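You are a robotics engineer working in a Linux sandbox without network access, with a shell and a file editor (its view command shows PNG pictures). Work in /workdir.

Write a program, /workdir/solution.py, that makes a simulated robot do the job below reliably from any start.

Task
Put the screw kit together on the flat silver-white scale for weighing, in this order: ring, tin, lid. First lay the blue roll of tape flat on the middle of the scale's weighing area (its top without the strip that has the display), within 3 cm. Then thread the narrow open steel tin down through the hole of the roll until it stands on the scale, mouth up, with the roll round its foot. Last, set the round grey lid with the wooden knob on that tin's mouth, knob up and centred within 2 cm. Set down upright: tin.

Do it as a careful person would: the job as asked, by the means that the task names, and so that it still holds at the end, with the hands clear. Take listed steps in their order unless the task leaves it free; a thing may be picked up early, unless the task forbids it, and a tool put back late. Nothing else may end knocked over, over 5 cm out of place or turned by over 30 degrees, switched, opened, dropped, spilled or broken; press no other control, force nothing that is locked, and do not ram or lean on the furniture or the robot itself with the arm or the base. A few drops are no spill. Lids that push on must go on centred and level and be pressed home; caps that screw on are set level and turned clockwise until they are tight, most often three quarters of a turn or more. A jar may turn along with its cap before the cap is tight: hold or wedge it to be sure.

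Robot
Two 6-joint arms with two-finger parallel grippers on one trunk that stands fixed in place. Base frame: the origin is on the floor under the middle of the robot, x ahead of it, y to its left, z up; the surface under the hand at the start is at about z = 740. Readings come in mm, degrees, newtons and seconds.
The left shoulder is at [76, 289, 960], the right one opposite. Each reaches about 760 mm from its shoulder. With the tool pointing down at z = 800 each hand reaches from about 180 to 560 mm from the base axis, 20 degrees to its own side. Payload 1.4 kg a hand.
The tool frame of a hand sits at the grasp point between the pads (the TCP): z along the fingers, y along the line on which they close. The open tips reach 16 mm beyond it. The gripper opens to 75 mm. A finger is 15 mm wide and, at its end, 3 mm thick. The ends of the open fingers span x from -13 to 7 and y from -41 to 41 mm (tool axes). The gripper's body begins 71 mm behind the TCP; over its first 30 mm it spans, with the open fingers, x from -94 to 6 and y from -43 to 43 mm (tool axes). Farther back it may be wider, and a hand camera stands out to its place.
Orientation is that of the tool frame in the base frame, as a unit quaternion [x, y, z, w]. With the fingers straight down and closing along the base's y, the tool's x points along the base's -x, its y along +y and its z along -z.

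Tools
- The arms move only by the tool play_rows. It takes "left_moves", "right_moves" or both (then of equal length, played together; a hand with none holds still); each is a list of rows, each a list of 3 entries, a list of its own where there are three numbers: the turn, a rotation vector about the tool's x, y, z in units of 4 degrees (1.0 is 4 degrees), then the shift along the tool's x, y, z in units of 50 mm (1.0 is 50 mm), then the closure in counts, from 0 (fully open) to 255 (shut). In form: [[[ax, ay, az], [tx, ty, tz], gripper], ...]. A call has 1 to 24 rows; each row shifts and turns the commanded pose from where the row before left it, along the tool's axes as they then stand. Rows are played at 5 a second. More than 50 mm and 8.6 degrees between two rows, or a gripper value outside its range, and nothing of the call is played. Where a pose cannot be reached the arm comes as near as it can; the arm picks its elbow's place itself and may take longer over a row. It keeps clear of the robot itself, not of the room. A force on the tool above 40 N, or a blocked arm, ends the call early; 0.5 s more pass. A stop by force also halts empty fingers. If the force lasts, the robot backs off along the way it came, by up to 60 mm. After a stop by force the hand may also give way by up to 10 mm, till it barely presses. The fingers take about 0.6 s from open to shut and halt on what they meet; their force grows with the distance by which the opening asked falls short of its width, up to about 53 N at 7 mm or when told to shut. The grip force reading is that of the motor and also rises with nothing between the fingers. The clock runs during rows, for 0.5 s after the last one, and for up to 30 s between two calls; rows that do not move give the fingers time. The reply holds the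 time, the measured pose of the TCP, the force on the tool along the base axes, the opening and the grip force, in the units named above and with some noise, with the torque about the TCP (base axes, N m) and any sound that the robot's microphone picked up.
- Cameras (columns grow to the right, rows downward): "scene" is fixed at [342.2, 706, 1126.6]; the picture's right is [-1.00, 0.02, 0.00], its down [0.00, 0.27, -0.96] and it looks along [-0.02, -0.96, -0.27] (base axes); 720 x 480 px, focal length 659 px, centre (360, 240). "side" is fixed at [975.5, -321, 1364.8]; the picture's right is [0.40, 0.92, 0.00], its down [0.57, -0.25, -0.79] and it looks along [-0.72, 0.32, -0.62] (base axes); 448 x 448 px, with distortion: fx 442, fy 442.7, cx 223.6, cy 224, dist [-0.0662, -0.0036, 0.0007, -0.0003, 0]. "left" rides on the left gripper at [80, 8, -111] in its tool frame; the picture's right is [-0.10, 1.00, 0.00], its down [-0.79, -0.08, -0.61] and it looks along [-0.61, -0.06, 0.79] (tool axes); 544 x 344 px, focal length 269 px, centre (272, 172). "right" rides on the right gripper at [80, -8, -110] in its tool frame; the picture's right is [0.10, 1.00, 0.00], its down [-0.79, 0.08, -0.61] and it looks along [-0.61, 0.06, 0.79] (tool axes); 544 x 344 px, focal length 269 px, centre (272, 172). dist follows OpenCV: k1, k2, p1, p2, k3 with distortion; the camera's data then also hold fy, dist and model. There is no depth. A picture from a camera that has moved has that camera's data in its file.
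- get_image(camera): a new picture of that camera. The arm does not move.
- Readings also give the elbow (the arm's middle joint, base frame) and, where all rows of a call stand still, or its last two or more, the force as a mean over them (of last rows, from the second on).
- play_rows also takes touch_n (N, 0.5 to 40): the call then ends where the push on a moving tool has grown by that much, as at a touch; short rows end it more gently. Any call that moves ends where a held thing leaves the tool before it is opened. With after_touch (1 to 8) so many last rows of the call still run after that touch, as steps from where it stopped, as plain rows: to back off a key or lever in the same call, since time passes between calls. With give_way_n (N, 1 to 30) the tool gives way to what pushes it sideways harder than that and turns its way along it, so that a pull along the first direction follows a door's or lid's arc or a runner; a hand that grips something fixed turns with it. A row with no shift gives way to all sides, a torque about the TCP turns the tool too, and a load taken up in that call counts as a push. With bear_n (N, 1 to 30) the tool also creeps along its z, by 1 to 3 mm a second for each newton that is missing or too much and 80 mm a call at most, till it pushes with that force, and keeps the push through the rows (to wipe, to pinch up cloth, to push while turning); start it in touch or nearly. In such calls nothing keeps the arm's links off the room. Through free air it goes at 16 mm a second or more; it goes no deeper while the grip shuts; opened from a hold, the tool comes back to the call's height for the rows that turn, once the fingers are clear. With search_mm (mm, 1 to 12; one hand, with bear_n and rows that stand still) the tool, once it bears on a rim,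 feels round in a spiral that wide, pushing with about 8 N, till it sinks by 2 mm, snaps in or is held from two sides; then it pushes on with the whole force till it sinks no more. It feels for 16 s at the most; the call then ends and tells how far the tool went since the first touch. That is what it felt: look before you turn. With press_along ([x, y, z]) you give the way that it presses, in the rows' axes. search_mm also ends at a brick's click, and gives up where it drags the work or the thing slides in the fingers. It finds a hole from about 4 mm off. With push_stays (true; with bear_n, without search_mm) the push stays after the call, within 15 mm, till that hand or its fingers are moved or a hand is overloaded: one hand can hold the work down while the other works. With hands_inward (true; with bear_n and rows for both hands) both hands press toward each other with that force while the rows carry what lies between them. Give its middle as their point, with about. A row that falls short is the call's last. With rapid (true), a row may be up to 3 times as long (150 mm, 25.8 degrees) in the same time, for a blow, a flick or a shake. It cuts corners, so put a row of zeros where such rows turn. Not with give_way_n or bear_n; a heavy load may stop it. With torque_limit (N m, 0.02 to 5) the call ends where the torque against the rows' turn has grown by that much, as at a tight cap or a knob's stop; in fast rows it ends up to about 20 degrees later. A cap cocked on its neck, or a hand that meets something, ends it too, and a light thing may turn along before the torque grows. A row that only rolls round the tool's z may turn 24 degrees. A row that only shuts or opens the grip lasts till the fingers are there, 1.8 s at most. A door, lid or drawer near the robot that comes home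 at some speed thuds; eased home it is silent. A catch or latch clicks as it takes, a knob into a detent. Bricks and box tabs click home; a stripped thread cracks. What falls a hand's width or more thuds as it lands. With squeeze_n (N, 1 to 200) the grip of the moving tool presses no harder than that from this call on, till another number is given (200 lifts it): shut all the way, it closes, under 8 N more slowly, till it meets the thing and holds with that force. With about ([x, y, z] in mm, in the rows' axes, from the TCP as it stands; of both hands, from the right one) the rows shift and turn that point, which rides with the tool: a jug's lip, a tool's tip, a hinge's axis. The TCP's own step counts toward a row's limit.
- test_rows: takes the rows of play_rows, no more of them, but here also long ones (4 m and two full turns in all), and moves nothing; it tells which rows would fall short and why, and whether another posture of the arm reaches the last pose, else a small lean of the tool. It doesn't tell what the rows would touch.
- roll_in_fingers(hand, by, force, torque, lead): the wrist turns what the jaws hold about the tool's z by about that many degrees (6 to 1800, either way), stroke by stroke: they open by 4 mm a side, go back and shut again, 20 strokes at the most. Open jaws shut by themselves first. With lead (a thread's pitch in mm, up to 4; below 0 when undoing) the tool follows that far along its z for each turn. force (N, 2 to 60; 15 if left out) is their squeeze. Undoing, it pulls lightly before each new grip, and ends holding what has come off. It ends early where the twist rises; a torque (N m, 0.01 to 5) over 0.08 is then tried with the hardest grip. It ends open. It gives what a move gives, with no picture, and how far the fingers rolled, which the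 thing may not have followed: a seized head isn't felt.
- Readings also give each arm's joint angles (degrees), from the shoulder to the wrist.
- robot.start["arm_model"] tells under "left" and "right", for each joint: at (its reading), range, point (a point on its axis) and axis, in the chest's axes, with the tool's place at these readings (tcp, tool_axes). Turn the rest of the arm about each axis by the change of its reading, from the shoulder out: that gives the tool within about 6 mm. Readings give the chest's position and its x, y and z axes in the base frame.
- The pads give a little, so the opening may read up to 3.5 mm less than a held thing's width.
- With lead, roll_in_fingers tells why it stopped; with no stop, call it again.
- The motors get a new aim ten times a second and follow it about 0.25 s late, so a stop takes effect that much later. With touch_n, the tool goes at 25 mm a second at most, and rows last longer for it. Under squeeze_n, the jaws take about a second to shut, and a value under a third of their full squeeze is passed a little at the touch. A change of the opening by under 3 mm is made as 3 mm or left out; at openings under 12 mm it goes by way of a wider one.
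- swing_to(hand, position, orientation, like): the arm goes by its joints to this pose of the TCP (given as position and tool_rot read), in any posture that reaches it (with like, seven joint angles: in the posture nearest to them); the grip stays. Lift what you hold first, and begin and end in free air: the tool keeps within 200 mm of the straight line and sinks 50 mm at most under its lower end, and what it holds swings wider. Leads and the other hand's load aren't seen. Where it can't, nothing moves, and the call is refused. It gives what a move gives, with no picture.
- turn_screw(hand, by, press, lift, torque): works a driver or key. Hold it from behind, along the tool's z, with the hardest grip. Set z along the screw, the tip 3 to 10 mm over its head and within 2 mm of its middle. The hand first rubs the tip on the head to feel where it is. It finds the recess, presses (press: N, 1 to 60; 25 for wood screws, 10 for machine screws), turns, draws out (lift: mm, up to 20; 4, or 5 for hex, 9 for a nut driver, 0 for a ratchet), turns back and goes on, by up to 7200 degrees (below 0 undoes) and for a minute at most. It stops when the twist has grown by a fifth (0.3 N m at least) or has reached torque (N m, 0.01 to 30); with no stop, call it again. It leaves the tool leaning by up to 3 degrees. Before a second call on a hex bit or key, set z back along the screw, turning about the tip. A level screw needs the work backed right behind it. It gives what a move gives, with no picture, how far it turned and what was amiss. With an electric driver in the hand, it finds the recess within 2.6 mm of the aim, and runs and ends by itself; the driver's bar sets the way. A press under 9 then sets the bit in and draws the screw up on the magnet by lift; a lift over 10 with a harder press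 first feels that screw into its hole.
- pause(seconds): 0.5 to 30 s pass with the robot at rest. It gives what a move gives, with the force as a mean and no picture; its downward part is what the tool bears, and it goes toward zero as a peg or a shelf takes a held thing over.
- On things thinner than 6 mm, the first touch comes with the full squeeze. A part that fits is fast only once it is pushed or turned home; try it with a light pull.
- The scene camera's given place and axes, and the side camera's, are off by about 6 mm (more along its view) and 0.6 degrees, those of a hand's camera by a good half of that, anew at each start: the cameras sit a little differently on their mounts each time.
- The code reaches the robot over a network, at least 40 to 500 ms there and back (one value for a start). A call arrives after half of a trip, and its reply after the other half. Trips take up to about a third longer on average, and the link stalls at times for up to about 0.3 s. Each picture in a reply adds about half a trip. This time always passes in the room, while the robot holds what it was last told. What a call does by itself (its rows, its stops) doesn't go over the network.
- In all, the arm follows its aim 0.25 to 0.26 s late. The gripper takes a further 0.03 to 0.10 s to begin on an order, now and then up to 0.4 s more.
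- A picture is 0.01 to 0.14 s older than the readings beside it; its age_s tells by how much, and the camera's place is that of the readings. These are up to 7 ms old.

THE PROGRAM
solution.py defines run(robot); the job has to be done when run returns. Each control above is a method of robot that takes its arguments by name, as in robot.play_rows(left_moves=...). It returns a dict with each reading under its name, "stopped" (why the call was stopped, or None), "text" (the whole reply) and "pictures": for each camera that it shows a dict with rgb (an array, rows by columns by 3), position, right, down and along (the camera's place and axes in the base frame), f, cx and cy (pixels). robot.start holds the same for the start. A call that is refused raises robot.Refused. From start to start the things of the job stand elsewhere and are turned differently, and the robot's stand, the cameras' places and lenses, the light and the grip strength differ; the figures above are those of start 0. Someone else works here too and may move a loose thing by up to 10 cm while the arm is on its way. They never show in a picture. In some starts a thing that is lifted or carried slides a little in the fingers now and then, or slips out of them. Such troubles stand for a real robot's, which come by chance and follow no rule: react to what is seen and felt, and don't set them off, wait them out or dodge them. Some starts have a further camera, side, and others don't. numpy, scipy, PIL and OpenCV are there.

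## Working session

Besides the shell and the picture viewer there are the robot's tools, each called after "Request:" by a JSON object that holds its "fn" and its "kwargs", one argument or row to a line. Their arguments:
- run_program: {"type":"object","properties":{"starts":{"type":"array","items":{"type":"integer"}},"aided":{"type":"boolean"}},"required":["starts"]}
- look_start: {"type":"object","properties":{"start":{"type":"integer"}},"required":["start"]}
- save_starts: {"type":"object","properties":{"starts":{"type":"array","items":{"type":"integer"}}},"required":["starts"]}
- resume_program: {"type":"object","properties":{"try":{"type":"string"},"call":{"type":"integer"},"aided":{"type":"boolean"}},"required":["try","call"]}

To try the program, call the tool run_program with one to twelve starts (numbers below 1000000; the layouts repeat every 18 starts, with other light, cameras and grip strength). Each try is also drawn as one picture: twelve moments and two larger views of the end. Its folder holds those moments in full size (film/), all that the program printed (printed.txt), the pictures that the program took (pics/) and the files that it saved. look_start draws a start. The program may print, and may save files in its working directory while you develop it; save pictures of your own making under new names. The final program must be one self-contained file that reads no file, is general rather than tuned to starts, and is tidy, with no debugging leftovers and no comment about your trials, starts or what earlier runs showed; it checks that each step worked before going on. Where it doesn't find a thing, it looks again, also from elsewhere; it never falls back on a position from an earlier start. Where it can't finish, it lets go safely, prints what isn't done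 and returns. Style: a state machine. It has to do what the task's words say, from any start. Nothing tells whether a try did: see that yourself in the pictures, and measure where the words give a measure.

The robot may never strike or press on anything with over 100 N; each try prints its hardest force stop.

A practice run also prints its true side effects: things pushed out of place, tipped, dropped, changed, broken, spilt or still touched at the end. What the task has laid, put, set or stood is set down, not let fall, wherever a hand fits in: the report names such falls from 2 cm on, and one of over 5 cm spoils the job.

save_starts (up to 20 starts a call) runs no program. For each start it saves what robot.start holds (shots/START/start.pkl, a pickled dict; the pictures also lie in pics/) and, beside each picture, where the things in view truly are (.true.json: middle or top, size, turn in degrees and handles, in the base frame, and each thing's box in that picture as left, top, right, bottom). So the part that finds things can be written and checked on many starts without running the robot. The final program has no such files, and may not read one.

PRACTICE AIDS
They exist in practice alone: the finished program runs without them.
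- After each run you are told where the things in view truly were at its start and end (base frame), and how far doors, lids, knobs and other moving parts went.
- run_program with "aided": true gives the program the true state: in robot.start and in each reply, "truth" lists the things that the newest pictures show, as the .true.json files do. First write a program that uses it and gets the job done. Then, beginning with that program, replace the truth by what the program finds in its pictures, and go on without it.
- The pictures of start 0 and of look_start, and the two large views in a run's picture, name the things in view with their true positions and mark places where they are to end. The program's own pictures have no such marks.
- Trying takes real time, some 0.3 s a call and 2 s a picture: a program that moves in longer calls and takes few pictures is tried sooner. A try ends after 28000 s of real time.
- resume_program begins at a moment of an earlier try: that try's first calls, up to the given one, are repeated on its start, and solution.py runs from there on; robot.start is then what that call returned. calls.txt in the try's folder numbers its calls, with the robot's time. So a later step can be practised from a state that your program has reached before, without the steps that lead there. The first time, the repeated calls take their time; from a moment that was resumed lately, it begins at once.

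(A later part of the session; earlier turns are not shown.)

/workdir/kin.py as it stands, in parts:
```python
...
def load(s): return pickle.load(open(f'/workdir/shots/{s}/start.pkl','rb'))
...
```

```bash
cd /workdir; ls runs/002_start9 runs/002_start9/pics | head -40; cut -c1-260 runs/002_start9/printed.txt | grep -v '^\(left\|right\|chest\)_\?' | head -90; head -5 runs/002_start9/calls.txt | cut -c1-300
```

```text
runs/002_start9:
calls.txt
film
film.png
log.pkl
pics
printed.txt
solution.py

runs/002_start9/pics:
000_left.json
000_left.png
000_right.json
000_right.png
000_scene.json
000_scene.png
000_side.json
000_side.png
003_left.json
003_left.png
007_left.json
007_left.png
009_left.json
009_left.png
010_scene.json
010_scene.png
040_left.json
040_left.png
042_left.json
042_left.png
043_scene.json
043_scene.png
063_left.json
063_left.png
066_left.json
066_left.png
068_right.json
068_right.png
069_scene.json
069_scene.png
['Refused', 'start']
[{'name': 'masking tape', 'centre': [408.0, 37.0, 752.0], 'size': [112.0, 112.0, 25.0], 'yaw': 69.0, 'tilt': 0, 'foot_top_z': [740.0, 765.0]}, {'name': 'bench scale pan', 'top': [698.0, 20.0, 758.0], 'size': [146.0, 140.0], 'yaw': -90.0}, {'name': 'screw tin',
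{'stopped': None, 'text': 'left hand would fall short: row 1 (row 1: the arm is stretched; short by 82.0 mm and 8.0 degrees; no clear posture reaches the last pose from here; it does with the tool turned by [-12.0, -27.0, 0.0] degrees about the base axes)', 'l
a left t 1.6 cmd [350. 150. 950.] err [-3.3  0.3  1.5] rot [-0.1  0.2  0.3] F [-6.7, 1.9, -1.9] w 75.1 0.0 q [24.2, 20.4, 0.0, 87.0, 72.8, 89.8, 24.6] stop None []
clock: 1.6
dict_keys(['stopped', 'text', 'clock', 'left_position', 'left_tool_rot', 'left_wrist_force', 'left_moment', 'left_width', 'left_grasp_force', 'left_joint angles', 'left_elbow', 'right_position', 'right_tool_rot', 'right_wrist_force', 'right_moment', 'right_wid
taken dict_keys(['stopped', 'text', 'taken', 'truth', 'pictures'])
zero left t 3.1 cmd [350. 150. 950.] err [-3.1  0.3  1.5] rot [-0.1  0.2  0.3] F [-4.2, 1.9, -1.4] w 75.1 0.0 q [24.2, 20.4, 0.0, 87.0, 72.8, 89.9, 24.6] stop None []
b left t 5.2 cmd [420. 200. 950.] err [ 0.4 -0.7 -2. ] rot [0.3 0.8 0.2] F [3.6, -2.6, 1.1] w 75.1 0.1 q [15.2, 10.1, 0.0, 101.6, 44.2, 88.1, -4.1] stop None []
c left t 7.5 cmd [420. 120. 900.] err [ 1.  -0.6  0.5] rot [ 0.   0.3 -0.5] F [2.3, -1.1, 1.3] w 75.1 0.1 q [26.8, 5.3, 0.0, 127.1, 2.9, 90.8, 1.0] stop None []
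x+1 left t 9.8 cmd [421. 120. 900.] err [ 0.  -0.4  0.3] rot [-0.   0.3 -0.4] F [1.5, -1.2, 1.5] w 75.1 0.2 q [26.7, 5.3, 0.0, 127.1, 2.9, 90.8, 1.0] stop None []
x+1 left t 10.9 cmd [422. 120. 900.] err [-1.  -0.3  0.3] rot [-0.   0.4 -0.4] F [-0.5, 0.6, 1.8] w 75.1 0.0 q [26.7, 5.3, 0.0, 127.1, 2.9, 90.8, 1.0] stop None []
x+1 left t 12.0 cmd [423. 120. 900.] err [-1.7  0.2 -0.1] rot [-0.   0.4 -0.4] F [-0.9, 0.5, -0.7] w 75.1 0.1 q [26.7, 5.3, 0.0, 127.1, 3.0, 90.8, 1.0] stop None []
x+1 left t 13.1 cmd [424. 120. 900.] err [-2.4  0.6 -0.2] rot [ 0.1  0.4 -0.4] F [-4.5, 3.1, -0.2] w 75.1 0.0 q [26.6, 5.4, 0.0, 127.0, 3.0, 90.8, 1.0] stop None []
x+1 left t 14.2 cmd [425. 120. 900.] err [-2.5  0.3 -0.5] rot [ 0.1  0.4 -0.4] F [0.2, -0.9, 0.4] w 75.1 0.0 q [26.6, 5.6, 0.0, 126.8, 2.9, 90.8, 1.0] stop None []
y+1 left t 15.2 cmd [425. 121. 900.] err [-2.4 -0.6 -0.5] rot [ 0.1  0.4 -0.4] F [-0.2, -0.7, 0.4] w 75.1 0.0 q [26.6, 5.6, 0.0, 126.8, 2.9, 90.8, 1.0] stop None []
y+1 left t 16.4 cmd [425. 122. 900.] err [-2.4 -0.8 -0.4] rot [ 0.1  0.4 -0.3] F [-0.8, -1.0, -0.1] w 75.1 0.1 q [26.4, 5.6, 0.0, 126.8, 3.0, 90.7, 1.0] stop None []
y+1 left t 17.4 cmd [425. 123. 900.] err [-1.9 -1.2 -0.4] rot [ 0.   0.4 -0.2] F [-0.8, -0.7, 0.5] w 75.1 0.0 q [26.3, 5.6, 0.0, 126.8, 2.9, 90.7, 1.0] stop None []
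y+1 left t 18.5 cmd [425. 124. 900.] err [-0.8 -1.3 -0.3] rot [-0.   0.2  0.1] F [4.2, -1.9, 0.8] w 75.1 0.0 q [26.2, 5.6, 0.0, 126.9, 2.7, 90.8, 1.0] stop None []
y+1 left t 19.6 cmd [425. 125. 900.] err [-0.5 -1.  -0.3] rot [-0.   0.2  0.1] F [1.6, -0.6, 0.8] w 75.1 0.0 q [26.0, 5.6, 0.0, 126.9, 2.7, 90.7, 0.8] stop None []
y-1 left t 20.6 cmd [425. 124. 900.] err [-0.7 -0.4 -0.4] rot [-0.   0.2  0.1] F [1.3, -0.4, 0.6] w 75.1 0.0 q [26.0, 5.6, 0.0, 126.9, 2.7, 90.8, 0.9] stop None []
y-1 left t 21.7 cmd [425. 123. 900.] err [-0.6  0.2 -0.4] rot [-0.   0.2  0.1] F [1.1, -1.0, -0.5] w 75.1 0.1 q [26.1, 5.6, 0.0, 126.9, 2.7, 90.8, 0.9] stop None []
y-1 left t 22.8 cmd [425. 122. 900.] err [-0.8  0.8 -0.5] rot [-0.   0.2  0.1] F [-0.7, 0.3, 0.1] w 75.1 0.1 q [26.2, 5.6, 0.0, 126.9, 2.7, 90.8, 0.9] stop None []
y-1 left t 23.9 cmd [425. 121. 900.] err [-1.1  1.3 -0.3] rot [ 0.   0.2 -0. ] F [0.0, 0.2, 0.2] w 75.1 0.1 q [26.3, 5.6, 0.0, 126.9, 2.7, 90.8, 0.9] stop None []
y-1 left t 25.0 cmd [425. 120. 900.] err [-1.4  1.8 -0.3] rot [ 0.1  0.2 -0.1] F [-1.3, 0.9, 0.1] w 75.1 0.0 q [26.4, 5.6, 0.0, 126.9, 2.7, 90.9, 0.9] stop None []
z+2 left t 26.1 cmd [425. 120. 902.] err [-1.6  1.1 -2.4] rot [ 0.1  0.2 -0.2] F [-0.7, 1.2, -0.8] w 75.1 0.1 q [26.5, 5.6, 0.0, 126.9, 2.7, 90.9, 0.9] stop None []
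z+2 left t 27.1 cmd [425. 120. 904.] err [-2.   1.4 -4.5] rot [ 0.1  0.3 -0.2] F [-0.7, 0.2, -2.6] w 75.1 0.1 q [26.5, 5.6, 0.0, 126.9, 2.9, 90.9, 0.9] stop None []
z+2 left t 28.2 cmd [425. 120. 906.] err [-1.6  1.6 -5.2] rot [ 0.2  0.4 -0.2] F [-0.9, 0.7, -1.4] w 75.1 0.0 q [26.4, 5.6, 0.0, 126.5, 3.3, 90.9, 0.9] stop None []
z+2 left t 29.3 cmd [425. 120. 908.] err [-1.   1.1 -5.8] rot [ 0.2  0.4 -0.2] F [0.1, 0.9, -2.1] w 75.1 0.1 q [26.4, 5.6, 0.0, 126.1, 3.8, 90.9, 0.9] stop None []
z-2 left t 30.4 cmd [425. 120. 906.] err [-1.1  0.9 -3.8] rot [ 0.2  0.4 -0.2] F [0.2, 0.4, -1.0] w 75.1 0.1 q [26.4, 5.6, 0.0, 126.1, 3.8, 90.9, 0.9] stop None []
z-2 left t 31.4 cmd [425. 120. 904.] err [-1.1  0.8 -1.8] rot [ 0.2  0.4 -0.2] F [0.7, -0.6, -0.4] w 75.1 0.0 q [26.5, 5.6, 0.0, 126.1, 3.7, 90.9, 0.9] stop None []
z-2 left t 32.6 cmd [425. 120. 902.] err [-0.3  0.7  0.3] rot [ 0.1  0.  -0.2] F [2.2, -0.7, 1.0] w 75.1 0.0 q [26.5, 5.6, 0.0, 126.4, 3.1, 90.9, 0.9] stop None []
z-2 left t 33.6 cmd [425. 120. 900.] err [0.2 0.2 2.6] rot [-0.1 -0.1 -0.2] F [1.3, 0.6, 2.1] w 75.1 0.1 q [26.5, 5.6, 0.0, 126.4, 2.9, 91.0, 0.9] stop None []
d left t 35.5 cmd [560.  60. 880.] err [-4.  -0.1  3.9] rot [-0.2 -0.   0.3] F [-7.0, 2.9, 0.3] w 75.1 0.1 q [26.0, 33.1, 0.0, 97.8, -3.0, 90.9, 0.9] stop None []
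e left t 38.2 cmd [685.  25. 850.] err [ 0.2 -2.5  6.4] rot [-0.5 -0.8  0.1] F [2.8, -2.1, 0.1] w 75.1 0.0 q [23.9, 66.9, 0.0, 44.5, 13.8, 89.9, 0.1] stop None []
x-1 left t 40.3 cmd [684.  25. 850.] err [ 1.2 -2.4  6. ] rot [-0.4 -0.7  0.2] F [-0.4, -0.5, 0.5] w 75.1 0.0 q [23.9, 66.9, 0.0, 44.5, 13.8, 90.0, 0.1] stop None []
x-1 left t 41.4 cmd [683.  25. 850.] err [ 0.8 -1.8  3.1] rot [-0.4 -0.4  0.2] F [2.8, -1.1, 1.2] w 75.1 0.0 q [23.9, 66.8, 0.0, 45.0, 13.7, 90.0, 0.1] stop None []
x-1 left t 42.5 cmd [682.  25. 850.] err [ 1.  -1.4  1. ] rot [-0.2 -0.2  0.1] F [3.0, -2.0, 0.3] w 75.1 0.0 q [23.9, 66.8, 0.0, 45.3, 13.6, 90.0, 0.1] stop None []
x-1 left t 43.5 cmd [681.  25. 850.] err [ 0.4 -0.8 -2.7] rot [-0.1  0.2  0.1] F [13.2, -5.2, -0.9] w 75.1 0.1 q [23.9, 66.7, 0.0, 46.1, 13.3, 90.0, 0.1] stop None []
x-1 left t 44.7 cmd [680.  25. 850.] err [-0.1 -0.7 -6. ] rot [0.1 0.5 0.2] F [6.2, -2.5, -0.9] w 75.1 0.0 q [24.0, 66.7, 0.0, 46.6, 13.2, 90.0, 0.1] stop None []
y+1 left t 45.8 cmd [680.  26. 850.] err [-1.1 -0.8 -8. ] rot [0.1 0.7 0.2] F [6.3, -4.4, -1.2] w 75.1 0.0 q [23.9, 66.7, 0.0, 47.0, 13.0, 90.0, 0.1] stop None []
y+1 left t 46.9 cmd [680.  27. 850.] err [ -2.3  -0.7 -10.5] rot [0.3 1.  0.2] F [8.2, -2.6, -0.5] w 75.1 0.0 q [23.9, 66.5, 0.0, 47.8, 12.7, 90.0, 0.1] stop None []
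y+1 left t 48.0 cmd [680.  28. 850.] err [ -2.7  -0.8 -10.1] rot [0.3 1.  0.2] F [13.5, -6.2, -1.5] w 75.1 0.1 q [23.8, 66.2, 0.0, 48.3, 12.5, 89.9, 0.1] stop None []
y+1 left t 49.0 cmd [680.  29. 850.] err [ -2.6  -1.1 -10.3] rot [0.3 1.  0.2] F [7.4, -4.1, -1.3] w 75.1 0.0 q [23.8, 66.2, 0.0, 48.3, 12.5, 89.9, 0.1] stop None []
y+1 left t 50.2 cmd [680.  30. 850.] err [ -2.6  -1.6 -10.5] rot [0.3 1.  0.2] F [7.9, -3.3, -0.8] w 75.1 0.0 q [23.7, 66.2, 0.0, 48.3, 12.5, 89.9, 0.1] stop None []
y-1 left t 51.2 cmd [680.  29. 850.] err [ -2.6  -0.5 -10.4] rot [0.3 1.  0.2] F [7.7, -2.9, -0.8] w 75.1 0.1 q [23.7, 66.2, 0.0, 48.4, 12.5, 89.9, 0.1] stop None []
y-1 left t 52.3 cmd [680.  28. 850.] err [ -2.9   0.  -11. ] rot [0.3 1.  0.2] F [7.3, -4.0, -1.8] w 75.1 0.1 q [23.8, 66.2, 0.0, 48.5, 12.4, 89.9, 0.1] stop None []
y-1 left t 53.4 cmd [680.  27. 850.] err [ -2.9   0.8 -10.8] rot [0.3 1.  0.1] F [4.0, -2.3, -0.8] w 75.1 0.0 q [23.8, 66.2, 0.0, 48.5, 12.4, 89.9, 0.1] stop None []
y-1 left t 54.4 cmd [680.  26. 850.] err [ -3.1   1.2 -11. ] rot [0.3 1.  0.1] F [-1.7, 0.7, -0.8] w 75.1 0.1 q [23.8, 66.2, 0.0, 48.4, 12.4, 90.0, 0.1] stop None []
y-1 left t 55.5 cmd [680.  25. 850.] err [-2.9  1.3 -9.9] rot [0.3 0.9 0.1] F [-2.6, 1.8, -1.0] w 75.1 0.1 q [23.9, 66.2, 0.0, 48.2, 12.4, 90.0, 0.1] stop None []
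f left t 57.4 cmd [560.  60. 900.] err [ 2.   0.3 -6.3] rot [ 0.2  0.6 -0. ] F [6.5, -2.3, -0.1] w 75.1 0.0 q [25.6, 33.5, 0.0, 94.1, 1.1, 90.5, 0.4] stop None []
g left t 60.8 cmd [350. 250. 950.] err [ 1.1 -0.9 -5.4] rot [ 0.2  0.3 -0.2] F [4.4, -0.8, 0.8] w 75.1 0.0 q [8.7, 15.4, 0.0, 95.2, 69.8, 90.1, 8.5] stop None []
h right t 64.8 cmd [ 560. -120.  880.] err [-0.7  0.6  5. ] rot [-0.1 -0.  -0.2] F [-5.5, -0.6, 2.1] w 75.1 0.0 q [19.9, 28.6, 0.0, 121.7, -40.2, 90.2, 0.0] stop None []
i right t 67.4 cmd [ 600. -130.  820.] err [-2.9  0.1  2.8] rot [-0.2  0.5 -0.1] F [-5.5, -1.8, 3.8] w 75.1 0.0 q [16.8, 43.9, 0.0, 113.1, -46.4, 87.3, -1.1] stop None []
touch right t 70.3 cmd [ 600. -130.  760.] err [ 1.3  1.1 57.9] rot [ 0.2 -0.9 -0.3] F [-0.1, 0.2, -1.5] w 75.1 0.1 q [16.8, 45.8, 0.0, 112.6, -49.3, 87.2, -1.1] stop stopped in row 4 (right hand): the force on the tool changed by as much as was asked; the com
clock: 70.3
stopped in row 4 (right hand): the force on the tool changed by as much as was asked; the commanded pose now lies on the row's line, as far along as the tool got
up right t 73.5 cmd [ 600. -130.  880.] err [ -3.9  -2.3 -12. ] rot [-0.5  1.8  0. ] F [0.5, 0.4, -3.8] w 75.1 0.0 q [16.6, 36.0, 0.0, 112.8, -37.8, 87.1, -1.2] stop None []
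1 0.2 s test_rows
2 1.6 s play_rows
3 1.9 s get_image
4 3.1 s play_rows
5 5.2 s play_rows
```

View /workdir/runs/002_start9/film.png

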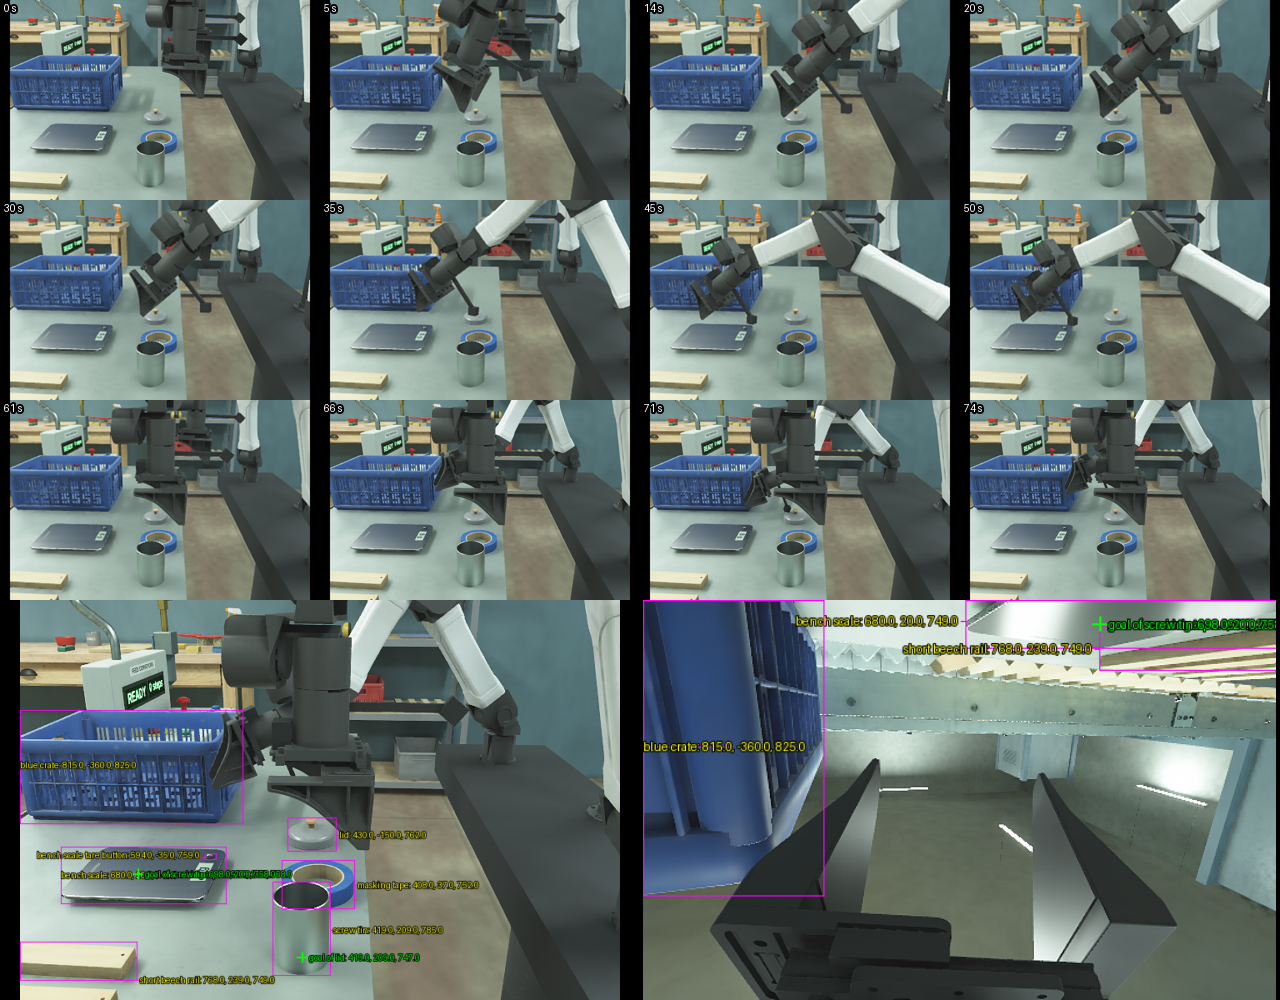

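```bash
cd /workdir; python3 - <<'E'
from kin import *
import cv2
def crop(s,c,x0,y0,x1,y1,k):
    im=load(s)['pictures'][c]['rgb'][y0:y1,x0:x1,::-1]
    return cv2.resize(im,None,fx=k,fy=k,interpolation=cv2.INTER_CUBIC)
a=crop(0,'left',0,0,310,140,4)
ims=[cv2.imread(f'runs/002_start9/pics/{n}_left.png')[::-1,::-1] for n in ('007','009','040','042')]
b=np.vstack([np.hstack(ims[:2]),np.hstack(ims[2:])])
b=cv2.copyMakeBorder(b,0,0,0,a.shape[1]-b.shape[1],0)
cv2.imwrite('v/a.png',np.vstack([a,b]))
E
python3 - <<'E'
import pickle
L=pickle.load(open('/workdir/runs/002_start9/log.pkl','rb'))
for t in L[-3][1]['truth']+L[-2][1]['truth']: 
    if 'crate' in t['name']:print(t)
print(L[1][1]['text']); print(L[2][1]['text'],L[2][1]['taken'])
E
head -4 runs/002_start9/printed.txt | tail -2 | cut -c1-900
```

```text
{'name': 'blue crate', 'centre': [815.0, -360.0, 825.0], 'size': [400.0, 300.0, 170.0], 'yaw': 0.0, 'tilt': 0, 'foot_top_z': [740.0, 910.0], 'handles': [[620.0, -360.0, 895.0], [1010.0, -360.0, 895.0]]}
{'name': 'blue crate', 'centre': [815.0, -360.0, 825.0], 'size': [400.0, 300.0, 170.0], 'yaw': 0.0, 'tilt': 0, 'foot_top_z': [740.0, 910.0], 'handles': [[620.0, -360.0, 895.0], [1010.0, -360.0, 895.0]]}
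clock: 1.6
left_position: [346.7, 150.3, 951.5]
left_tool_rot: [-0.003, 1.0, -0.001, -0.002]
left_wrist_force: [-6.7, 1.9, -1.9]
left_moment: [-0.04, 0.0, 0.06]
left_width: 75.1
left_grasp_force: 0.0
left_joint angles: [24.2, 20.4, 0.0, 87.0, 72.8, 89.8, 24.6]
left_elbow: [162.0, 253.9, 1206.9]
right_position: [262.0, -77.8, 999.7]
right_tool_rot: [-0.002, 1.0, 0.001, 0.002]
right_wrist_force: [0.2, -0.1, -0.2]
right_moment: [-0.03, 0.04, 0.01]
right_width: 75.1
right_grasp_force: 0.0
right_joint angles: [42.1, 13.1, 0.0, 85.5, 81.3, 90.0, 41.9]
right_elbow: [119.1, -247.0, 1216.9]
left joints allow a turn about the tool's z of: [150.0, -90.0]
chest position: [-0.1, -0.2, 959.8]
chest axes: [[1.0, 0.0, 0.0], [0.0, 1.0, 0.0], [0.0, 0.0, 1.0]]
taken 
{'stopped': None, 'text': 'left hand would fall short: row 1 (row 1: the arm is stretched; short by 82.0 mm and 8.0 degrees; no clear posture reaches the last pose from here; it does with the tool turned by [-12.0, -27.0, 0.0] degrees about the base axes)', 'left hand would fall short': 'row 1 (row 1: the arm is stretched; short by 82.0 mm and 8.0 degrees; no clear posture reaches the last pose from here; it does with the tool turned by [-12.0, -27.0, 0.0] degrees about the base axes)', 'truth': [{'name': 'masking tape', 'centre': [408.0, 37.0, 752.0], 'size': [112.0, 112.0, 25.0], 'yaw': 69.0, 'tilt': 0, 'foot_top_z': [740.0, 765.0]}, {'name': 'bench scale pan', 'top': [698.0, 20.0, 758.0], 'size': [146.0, 140.0], 'yaw': -90.0}, {'name': 'screw tin', 'centre': [419.0, 209.0, 785.0], 'size': [70.0, 68.0, 90.0], 'yaw': -58.0, 'tilt': 0, 'foot_top_z': [740.0, 830.0]}, {'name': 'lid', 'cent
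a left t 1.6 cmd [350. 150. 950.] err [-3.3  0.3  1.5] rot [-0.1  0.2  0.3] F [-6.7, 1.9, -1.9] w 75.1 0.0 q [24.2, 20.4, 0.0, 87.0, 72.8, 89.8, 24.6] stop None []
```

View /workdir/v/a.png

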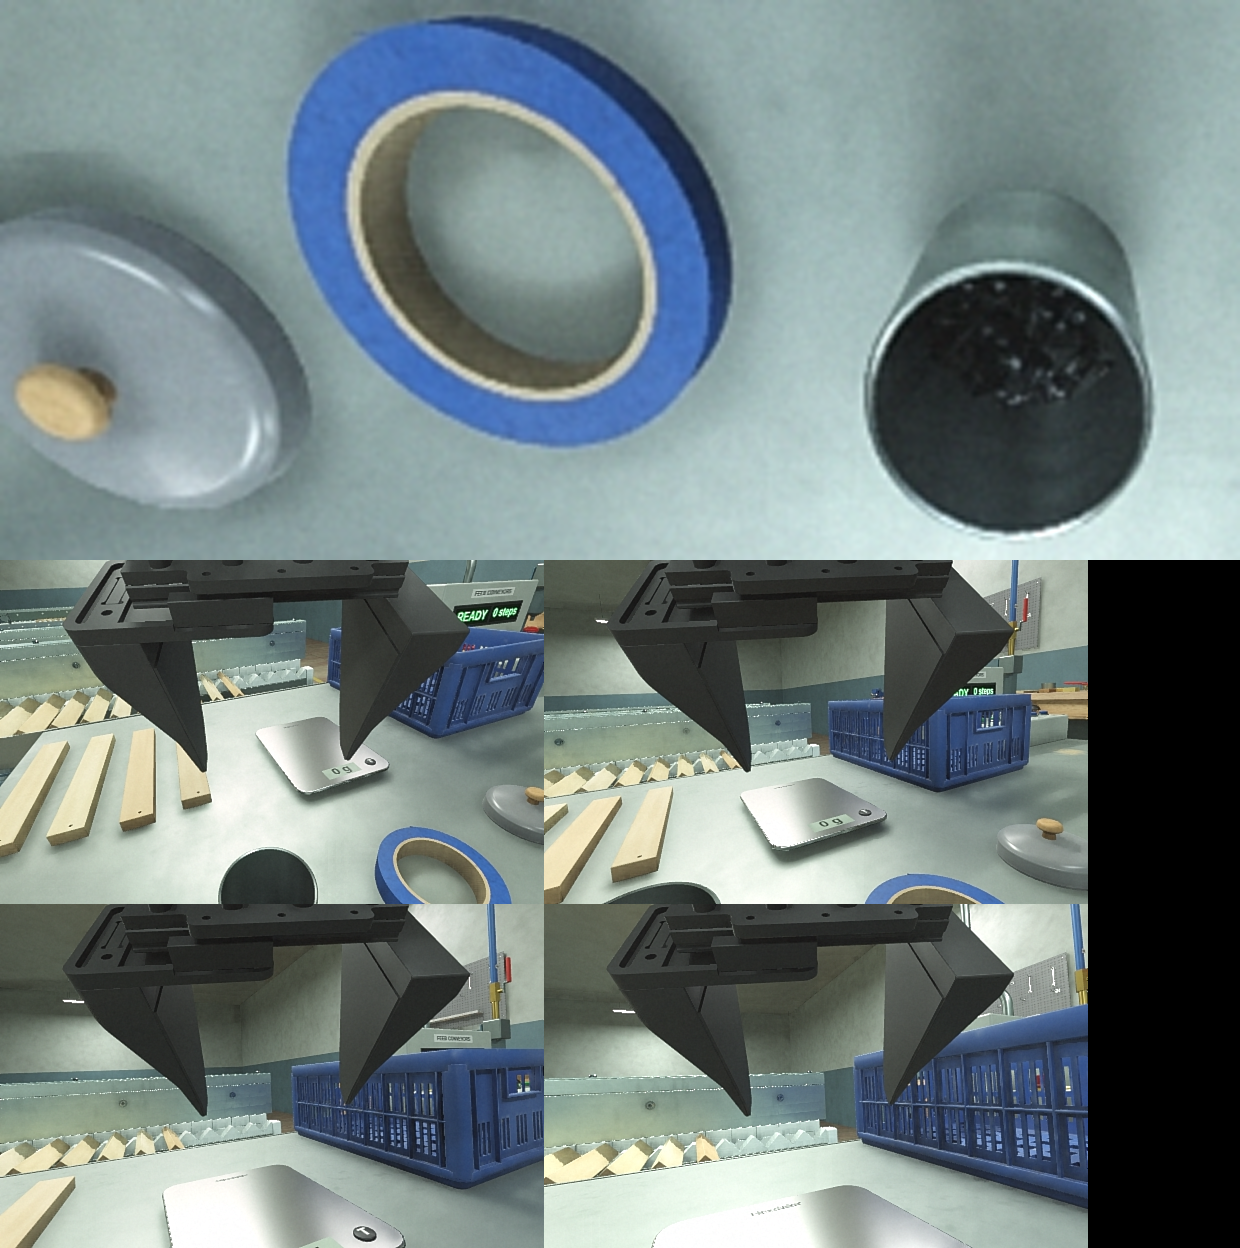

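```bash
cd /workdir; cat > boxpnp.py <<'E'
from kin import *
import json
def camR(c): 
    R=np.array([c['right'],c['down'],c['along']]).T
    return Rot.from_matrix(R).as_matrix()
def proj(c,R,p,X):
    Y=(X-p)@R; x=Y[:,:2]/Y[:,2:]
    if 'dist' in c:
        k1,k2,p1,p2,k3=c['dist'];r2=(x**2).sum(1,keepdims=True);x=x*(1+k1*r2+k2*r2**2)
    return x*[c['f'],c.get('fy',c['f'])]+[c['cx'],c['cy']]
a=np.linspace(0,2*np.pi,90)
def circ(r,h): return np.c_[r*np.cos(a),r*np.sin(a),h+0*a]
def pts(t):
    n=t['name']
    if n=='masking tape':P=np.r_[circ(55.5,-12),circ(55.5,12.5)]
    elif n=='screw tin':P=np.r_[circ(34,-45),circ(34,45)]
    elif n=='lid':P=np.r_[circ(45.5,-22),circ(45,-8),circ(10,21)]
    elif n=='bench scale tare button':P=np.r_[circ(9,-1),circ(9,2)]
    elif n=='short beech rail':
        P=np.array([[x,y,z] for x in(-140,140) for y in(-21,21) for z in(-9,9)])@Rot.from_euler('z',t['yaw'],degrees=True).as_matrix().T
    else:return None
    return P+t['centre']
def boxfit(c,things):
    R0=camR(c);p0=np.array(c['position']);H,W=c['rgb'].shape[:2]
    def res(x):
        R=Rot.from_rotvec(x[3:]).as_matrix()@R0;out=[]
        for t in things:
            P=pts(t)
            if P is None or 'box' not in t:continue
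            u=proj(c,R,p0+x[:3],P);b=np.array(t['box'],float)
            if b[0]<1 or b[1]<1 or b[2]>W-1 or b[3]>H-1:continue
            out+=list(np.r_[u.min(0),u.max(0)]-b)
        return np.r_[out,x[:3]/15,x[3:]/.1]
    r=least_squares(res,np.zeros(6),loss='soft_l1',x_scale=[1,1,1,.003,.003,.003])
    return Rot.from_rotvec(r.x[3:]).as_matrix()@R0,p0+r.x[:3],r
if __name__=='__main__':
  np.set_printoptions(precision=1,suppress=True,linewidth=200)
  for s in range(18):
    d=load(s);line=f'{s:2d}'
    for cam in('left','right','scene'):
        c=d['pictures'][cam];R,p,r=boxfit(c,json.load(open(f'shots/{s}/pics/000_{cam}.true.json'))['things'])
        line+=f' | {cam} n{len(r.fun)-6} dp{r.x[:3]} dr{np.degrees(r.x[3:])} e{np.median(np.abs(r.fun[:-6])):.1f}'
    print(line)
E
python3 boxpnp.py
```

```text
 0 | left n16 dp[-45.6  28.6 -21.7] dr[-2.7 -7.4 -1.5] e1.3 | right n12 dp[-22.5   4.3  21.9] dr[-4.4 -0.7  3.6] e0.3 | scene n16 dp[-3.6  0.9  1.7] dr[ 0.4 -0.1  0.2] e0.4
 1 | left n12 dp[-6.   0.6 -7.2] dr[ 0.2 -1.4 -1.7] e0.2 | right n12 dp[-1.7 -3.3 -5.3] dr[-2.3 -1.3  2. ] e0.3 | scene n16 dp[2.5 2.7 8.2] dr[-0.5 -0.3 -0.2] e0.2
 2 | left n20 dp[-12.5   4.7 -13.9] dr[ 0.8 -2.7 -0.6] e0.4 | right n28 dp[-40.1   6.3 -24.3] dr[ 0.6 -4.9  1.1] e1.4 | scene n16 dp[-2.2  2.8 -4.3] dr[-0.  -0.2  0.1] e0.3
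 3 | left n12 dp[ 8.4  4.3 -1.1] dr[ 3.7  0.3 -4.8] e0.3 | right n16 dp[-7.6  7.1  0.6] dr[-0.7 -1.2 -3.2] e0.2 | scene n16 dp[ -0.6 -11.2  -5.5] dr[-0.7 -0.2  0.1] e0.3
 4 | left n12 dp[ -4.9  -0.6 -13.3] dr[-1.7 -2.9 -0.3] e0.3 | right n12 dp[ 0.  -6.3 -0.3] dr[-2.3  1.2  1.3] e0.3 | scene n16 dp[-6.8 -7.6 -5.2] dr[ 0.  -0.1 -0.3] e0.3
 5 | left n20 dp[-7.1  2.1 -7.5] dr[ 3.6 -1.9 -3.7] e0.4 | right n24 dp[-76.1  25.7 -75.1] dr[ -3.5 -16.1  -1.2] e2.1 | scene n16 dp[ 1.6 -4.8 -6.4] dr[-0.1  0.4 -0. ] e0.3
 6 | left n16 dp[-10.9  -7.9  -6.1] dr[-1.3 -2.7  2.5] e0.3 | right n20 dp[-26.2   3.8 -11.2] dr[ 0.5 -5.5 -0.5] e1.1 | scene n20 dp[ 1.8 -4.2 -2.5] dr[ 0.1 -0.8  0.8] e0.5
 7 | left n8 dp[-2.2 -0.2 -2.6] dr[0.9 0.7 1. ] e0.0 | right n16 dp[-7.1  6.6  4.3] dr[ 0.9 -1.8 -3.1] e0.2 | scene n16 dp[ 4.2  3.1 -2.2] dr[-0.2  0.2 -0. ] e0.3
 8 | left n20 dp[-2.7  0.2 -3.4] dr[-0.1 -1.   2. ] e0.3 | right n28 dp[-28.1  10.6 -17.9] dr[ 1.3 -5.7 -2.2] e0.5 | scene n16 dp[-2.3  2.6 -6.8] dr[-0.  -0.2  0.3] e0.2
 9 | left n12 dp[ 3.7 -3.8 -2.3] dr[ 1.1 -0.7  2.8] e0.2 | right n16 dp[-7.   3.4 -2.2] dr[-1.4 -2.  -3. ] e0.5 | scene n16 dp[-0.1  2.9 -3.9] dr[ 0.1 -0.2 -0. ] e0.2
10 | left n12 dp[-43.8 -11.8 -18.5] dr[ 3.4 -8.6 -3.3] e1.4 | right n16 dp[13.7 -8.1  0.2] dr[-4.3  2.   1.1] e0.4 | scene n16 dp[-3.  -0.6  1.4] dr[ 0.3  0.2 -0.3] e0.3
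11 | left n20 dp[-12.2 -11.   -3.5] dr[ 1.7 -1.   2.2] e0.8 | right n8 dp[-2.2 -2.5 -4.3] dr[ 0.8 -0.5  1.4] e0.4 | scene n16 dp[ 0.6  2.  -2.2] dr[ 0.   0.  -0.2] e0.3
12 | left n16 dp[ -2.2  -2.1 -10.3] dr[ 1.  -2.7  3.8] e0.2 | right n24 dp[-36.4  11.1 -23.3] dr[-2.7 -8.   1.6] e1.5 | scene n16 dp[-4.3  5.6  2.9] dr[ 0.  -0.5 -0.1] e0.3
13 | left n8 dp[ 12.7 -19.1   4.1] dr[4.  1.6 0.9] e0.3 | right n12 dp[-5.   1.  -5.2] dr[-0.5 -2.5  2.1] e0.2 | scene n12 dp[-1.6  0.8  2.4] dr[-0.3 -0.6  0.3] e0.1
14 | left n12 dp[ 5.7  2.2 -1.4] dr[ 0.9  0.6 -2.5] e0.3 | right n16 dp[-0.8  3.6 -6.8] dr[-0.4 -0.1 -3.8] e0.3 | scene n16 dp[-7.3  4.4 -3.5] dr[ 0.1 -0.3  0.7] e0.4
15 | left n20 dp[-6.3  0.9 -1.2] dr[ 1.1 -0.1  1.7] e0.4 | right n24 dp[ -1.8  -1.3 -12. ] dr[-2.1 -0.8  1.4] e0.7 | scene n20 dp[6.9 3.4 1.8] dr[-0.2  0.2  0. ] e0.3
16 | left n12 dp[ 3.   0.9 -4.7] dr[2.2 0.8 0.7] e0.5 | right n16 dp[ 6.8 -5.2 -0.5] dr[-2.9  1.4  2. ] e0.2 | scene n16 dp[-6.8 -8.4 -3.9] dr[-0.3 -0.3 -0.1] e0.2
17 | left n16 dp[-16.7  17.8 -15.5] dr[ 1.4 -2.5 -6.7] e0.6 | right n24 dp[-18.8  12.  -12.6] dr[ 1.5 -4.1 -2.9] e0.7 | scene n16 dp[-6.3 -5.1 -1.3] dr[ 0.2 -0.1 -0.7] e0.2
```

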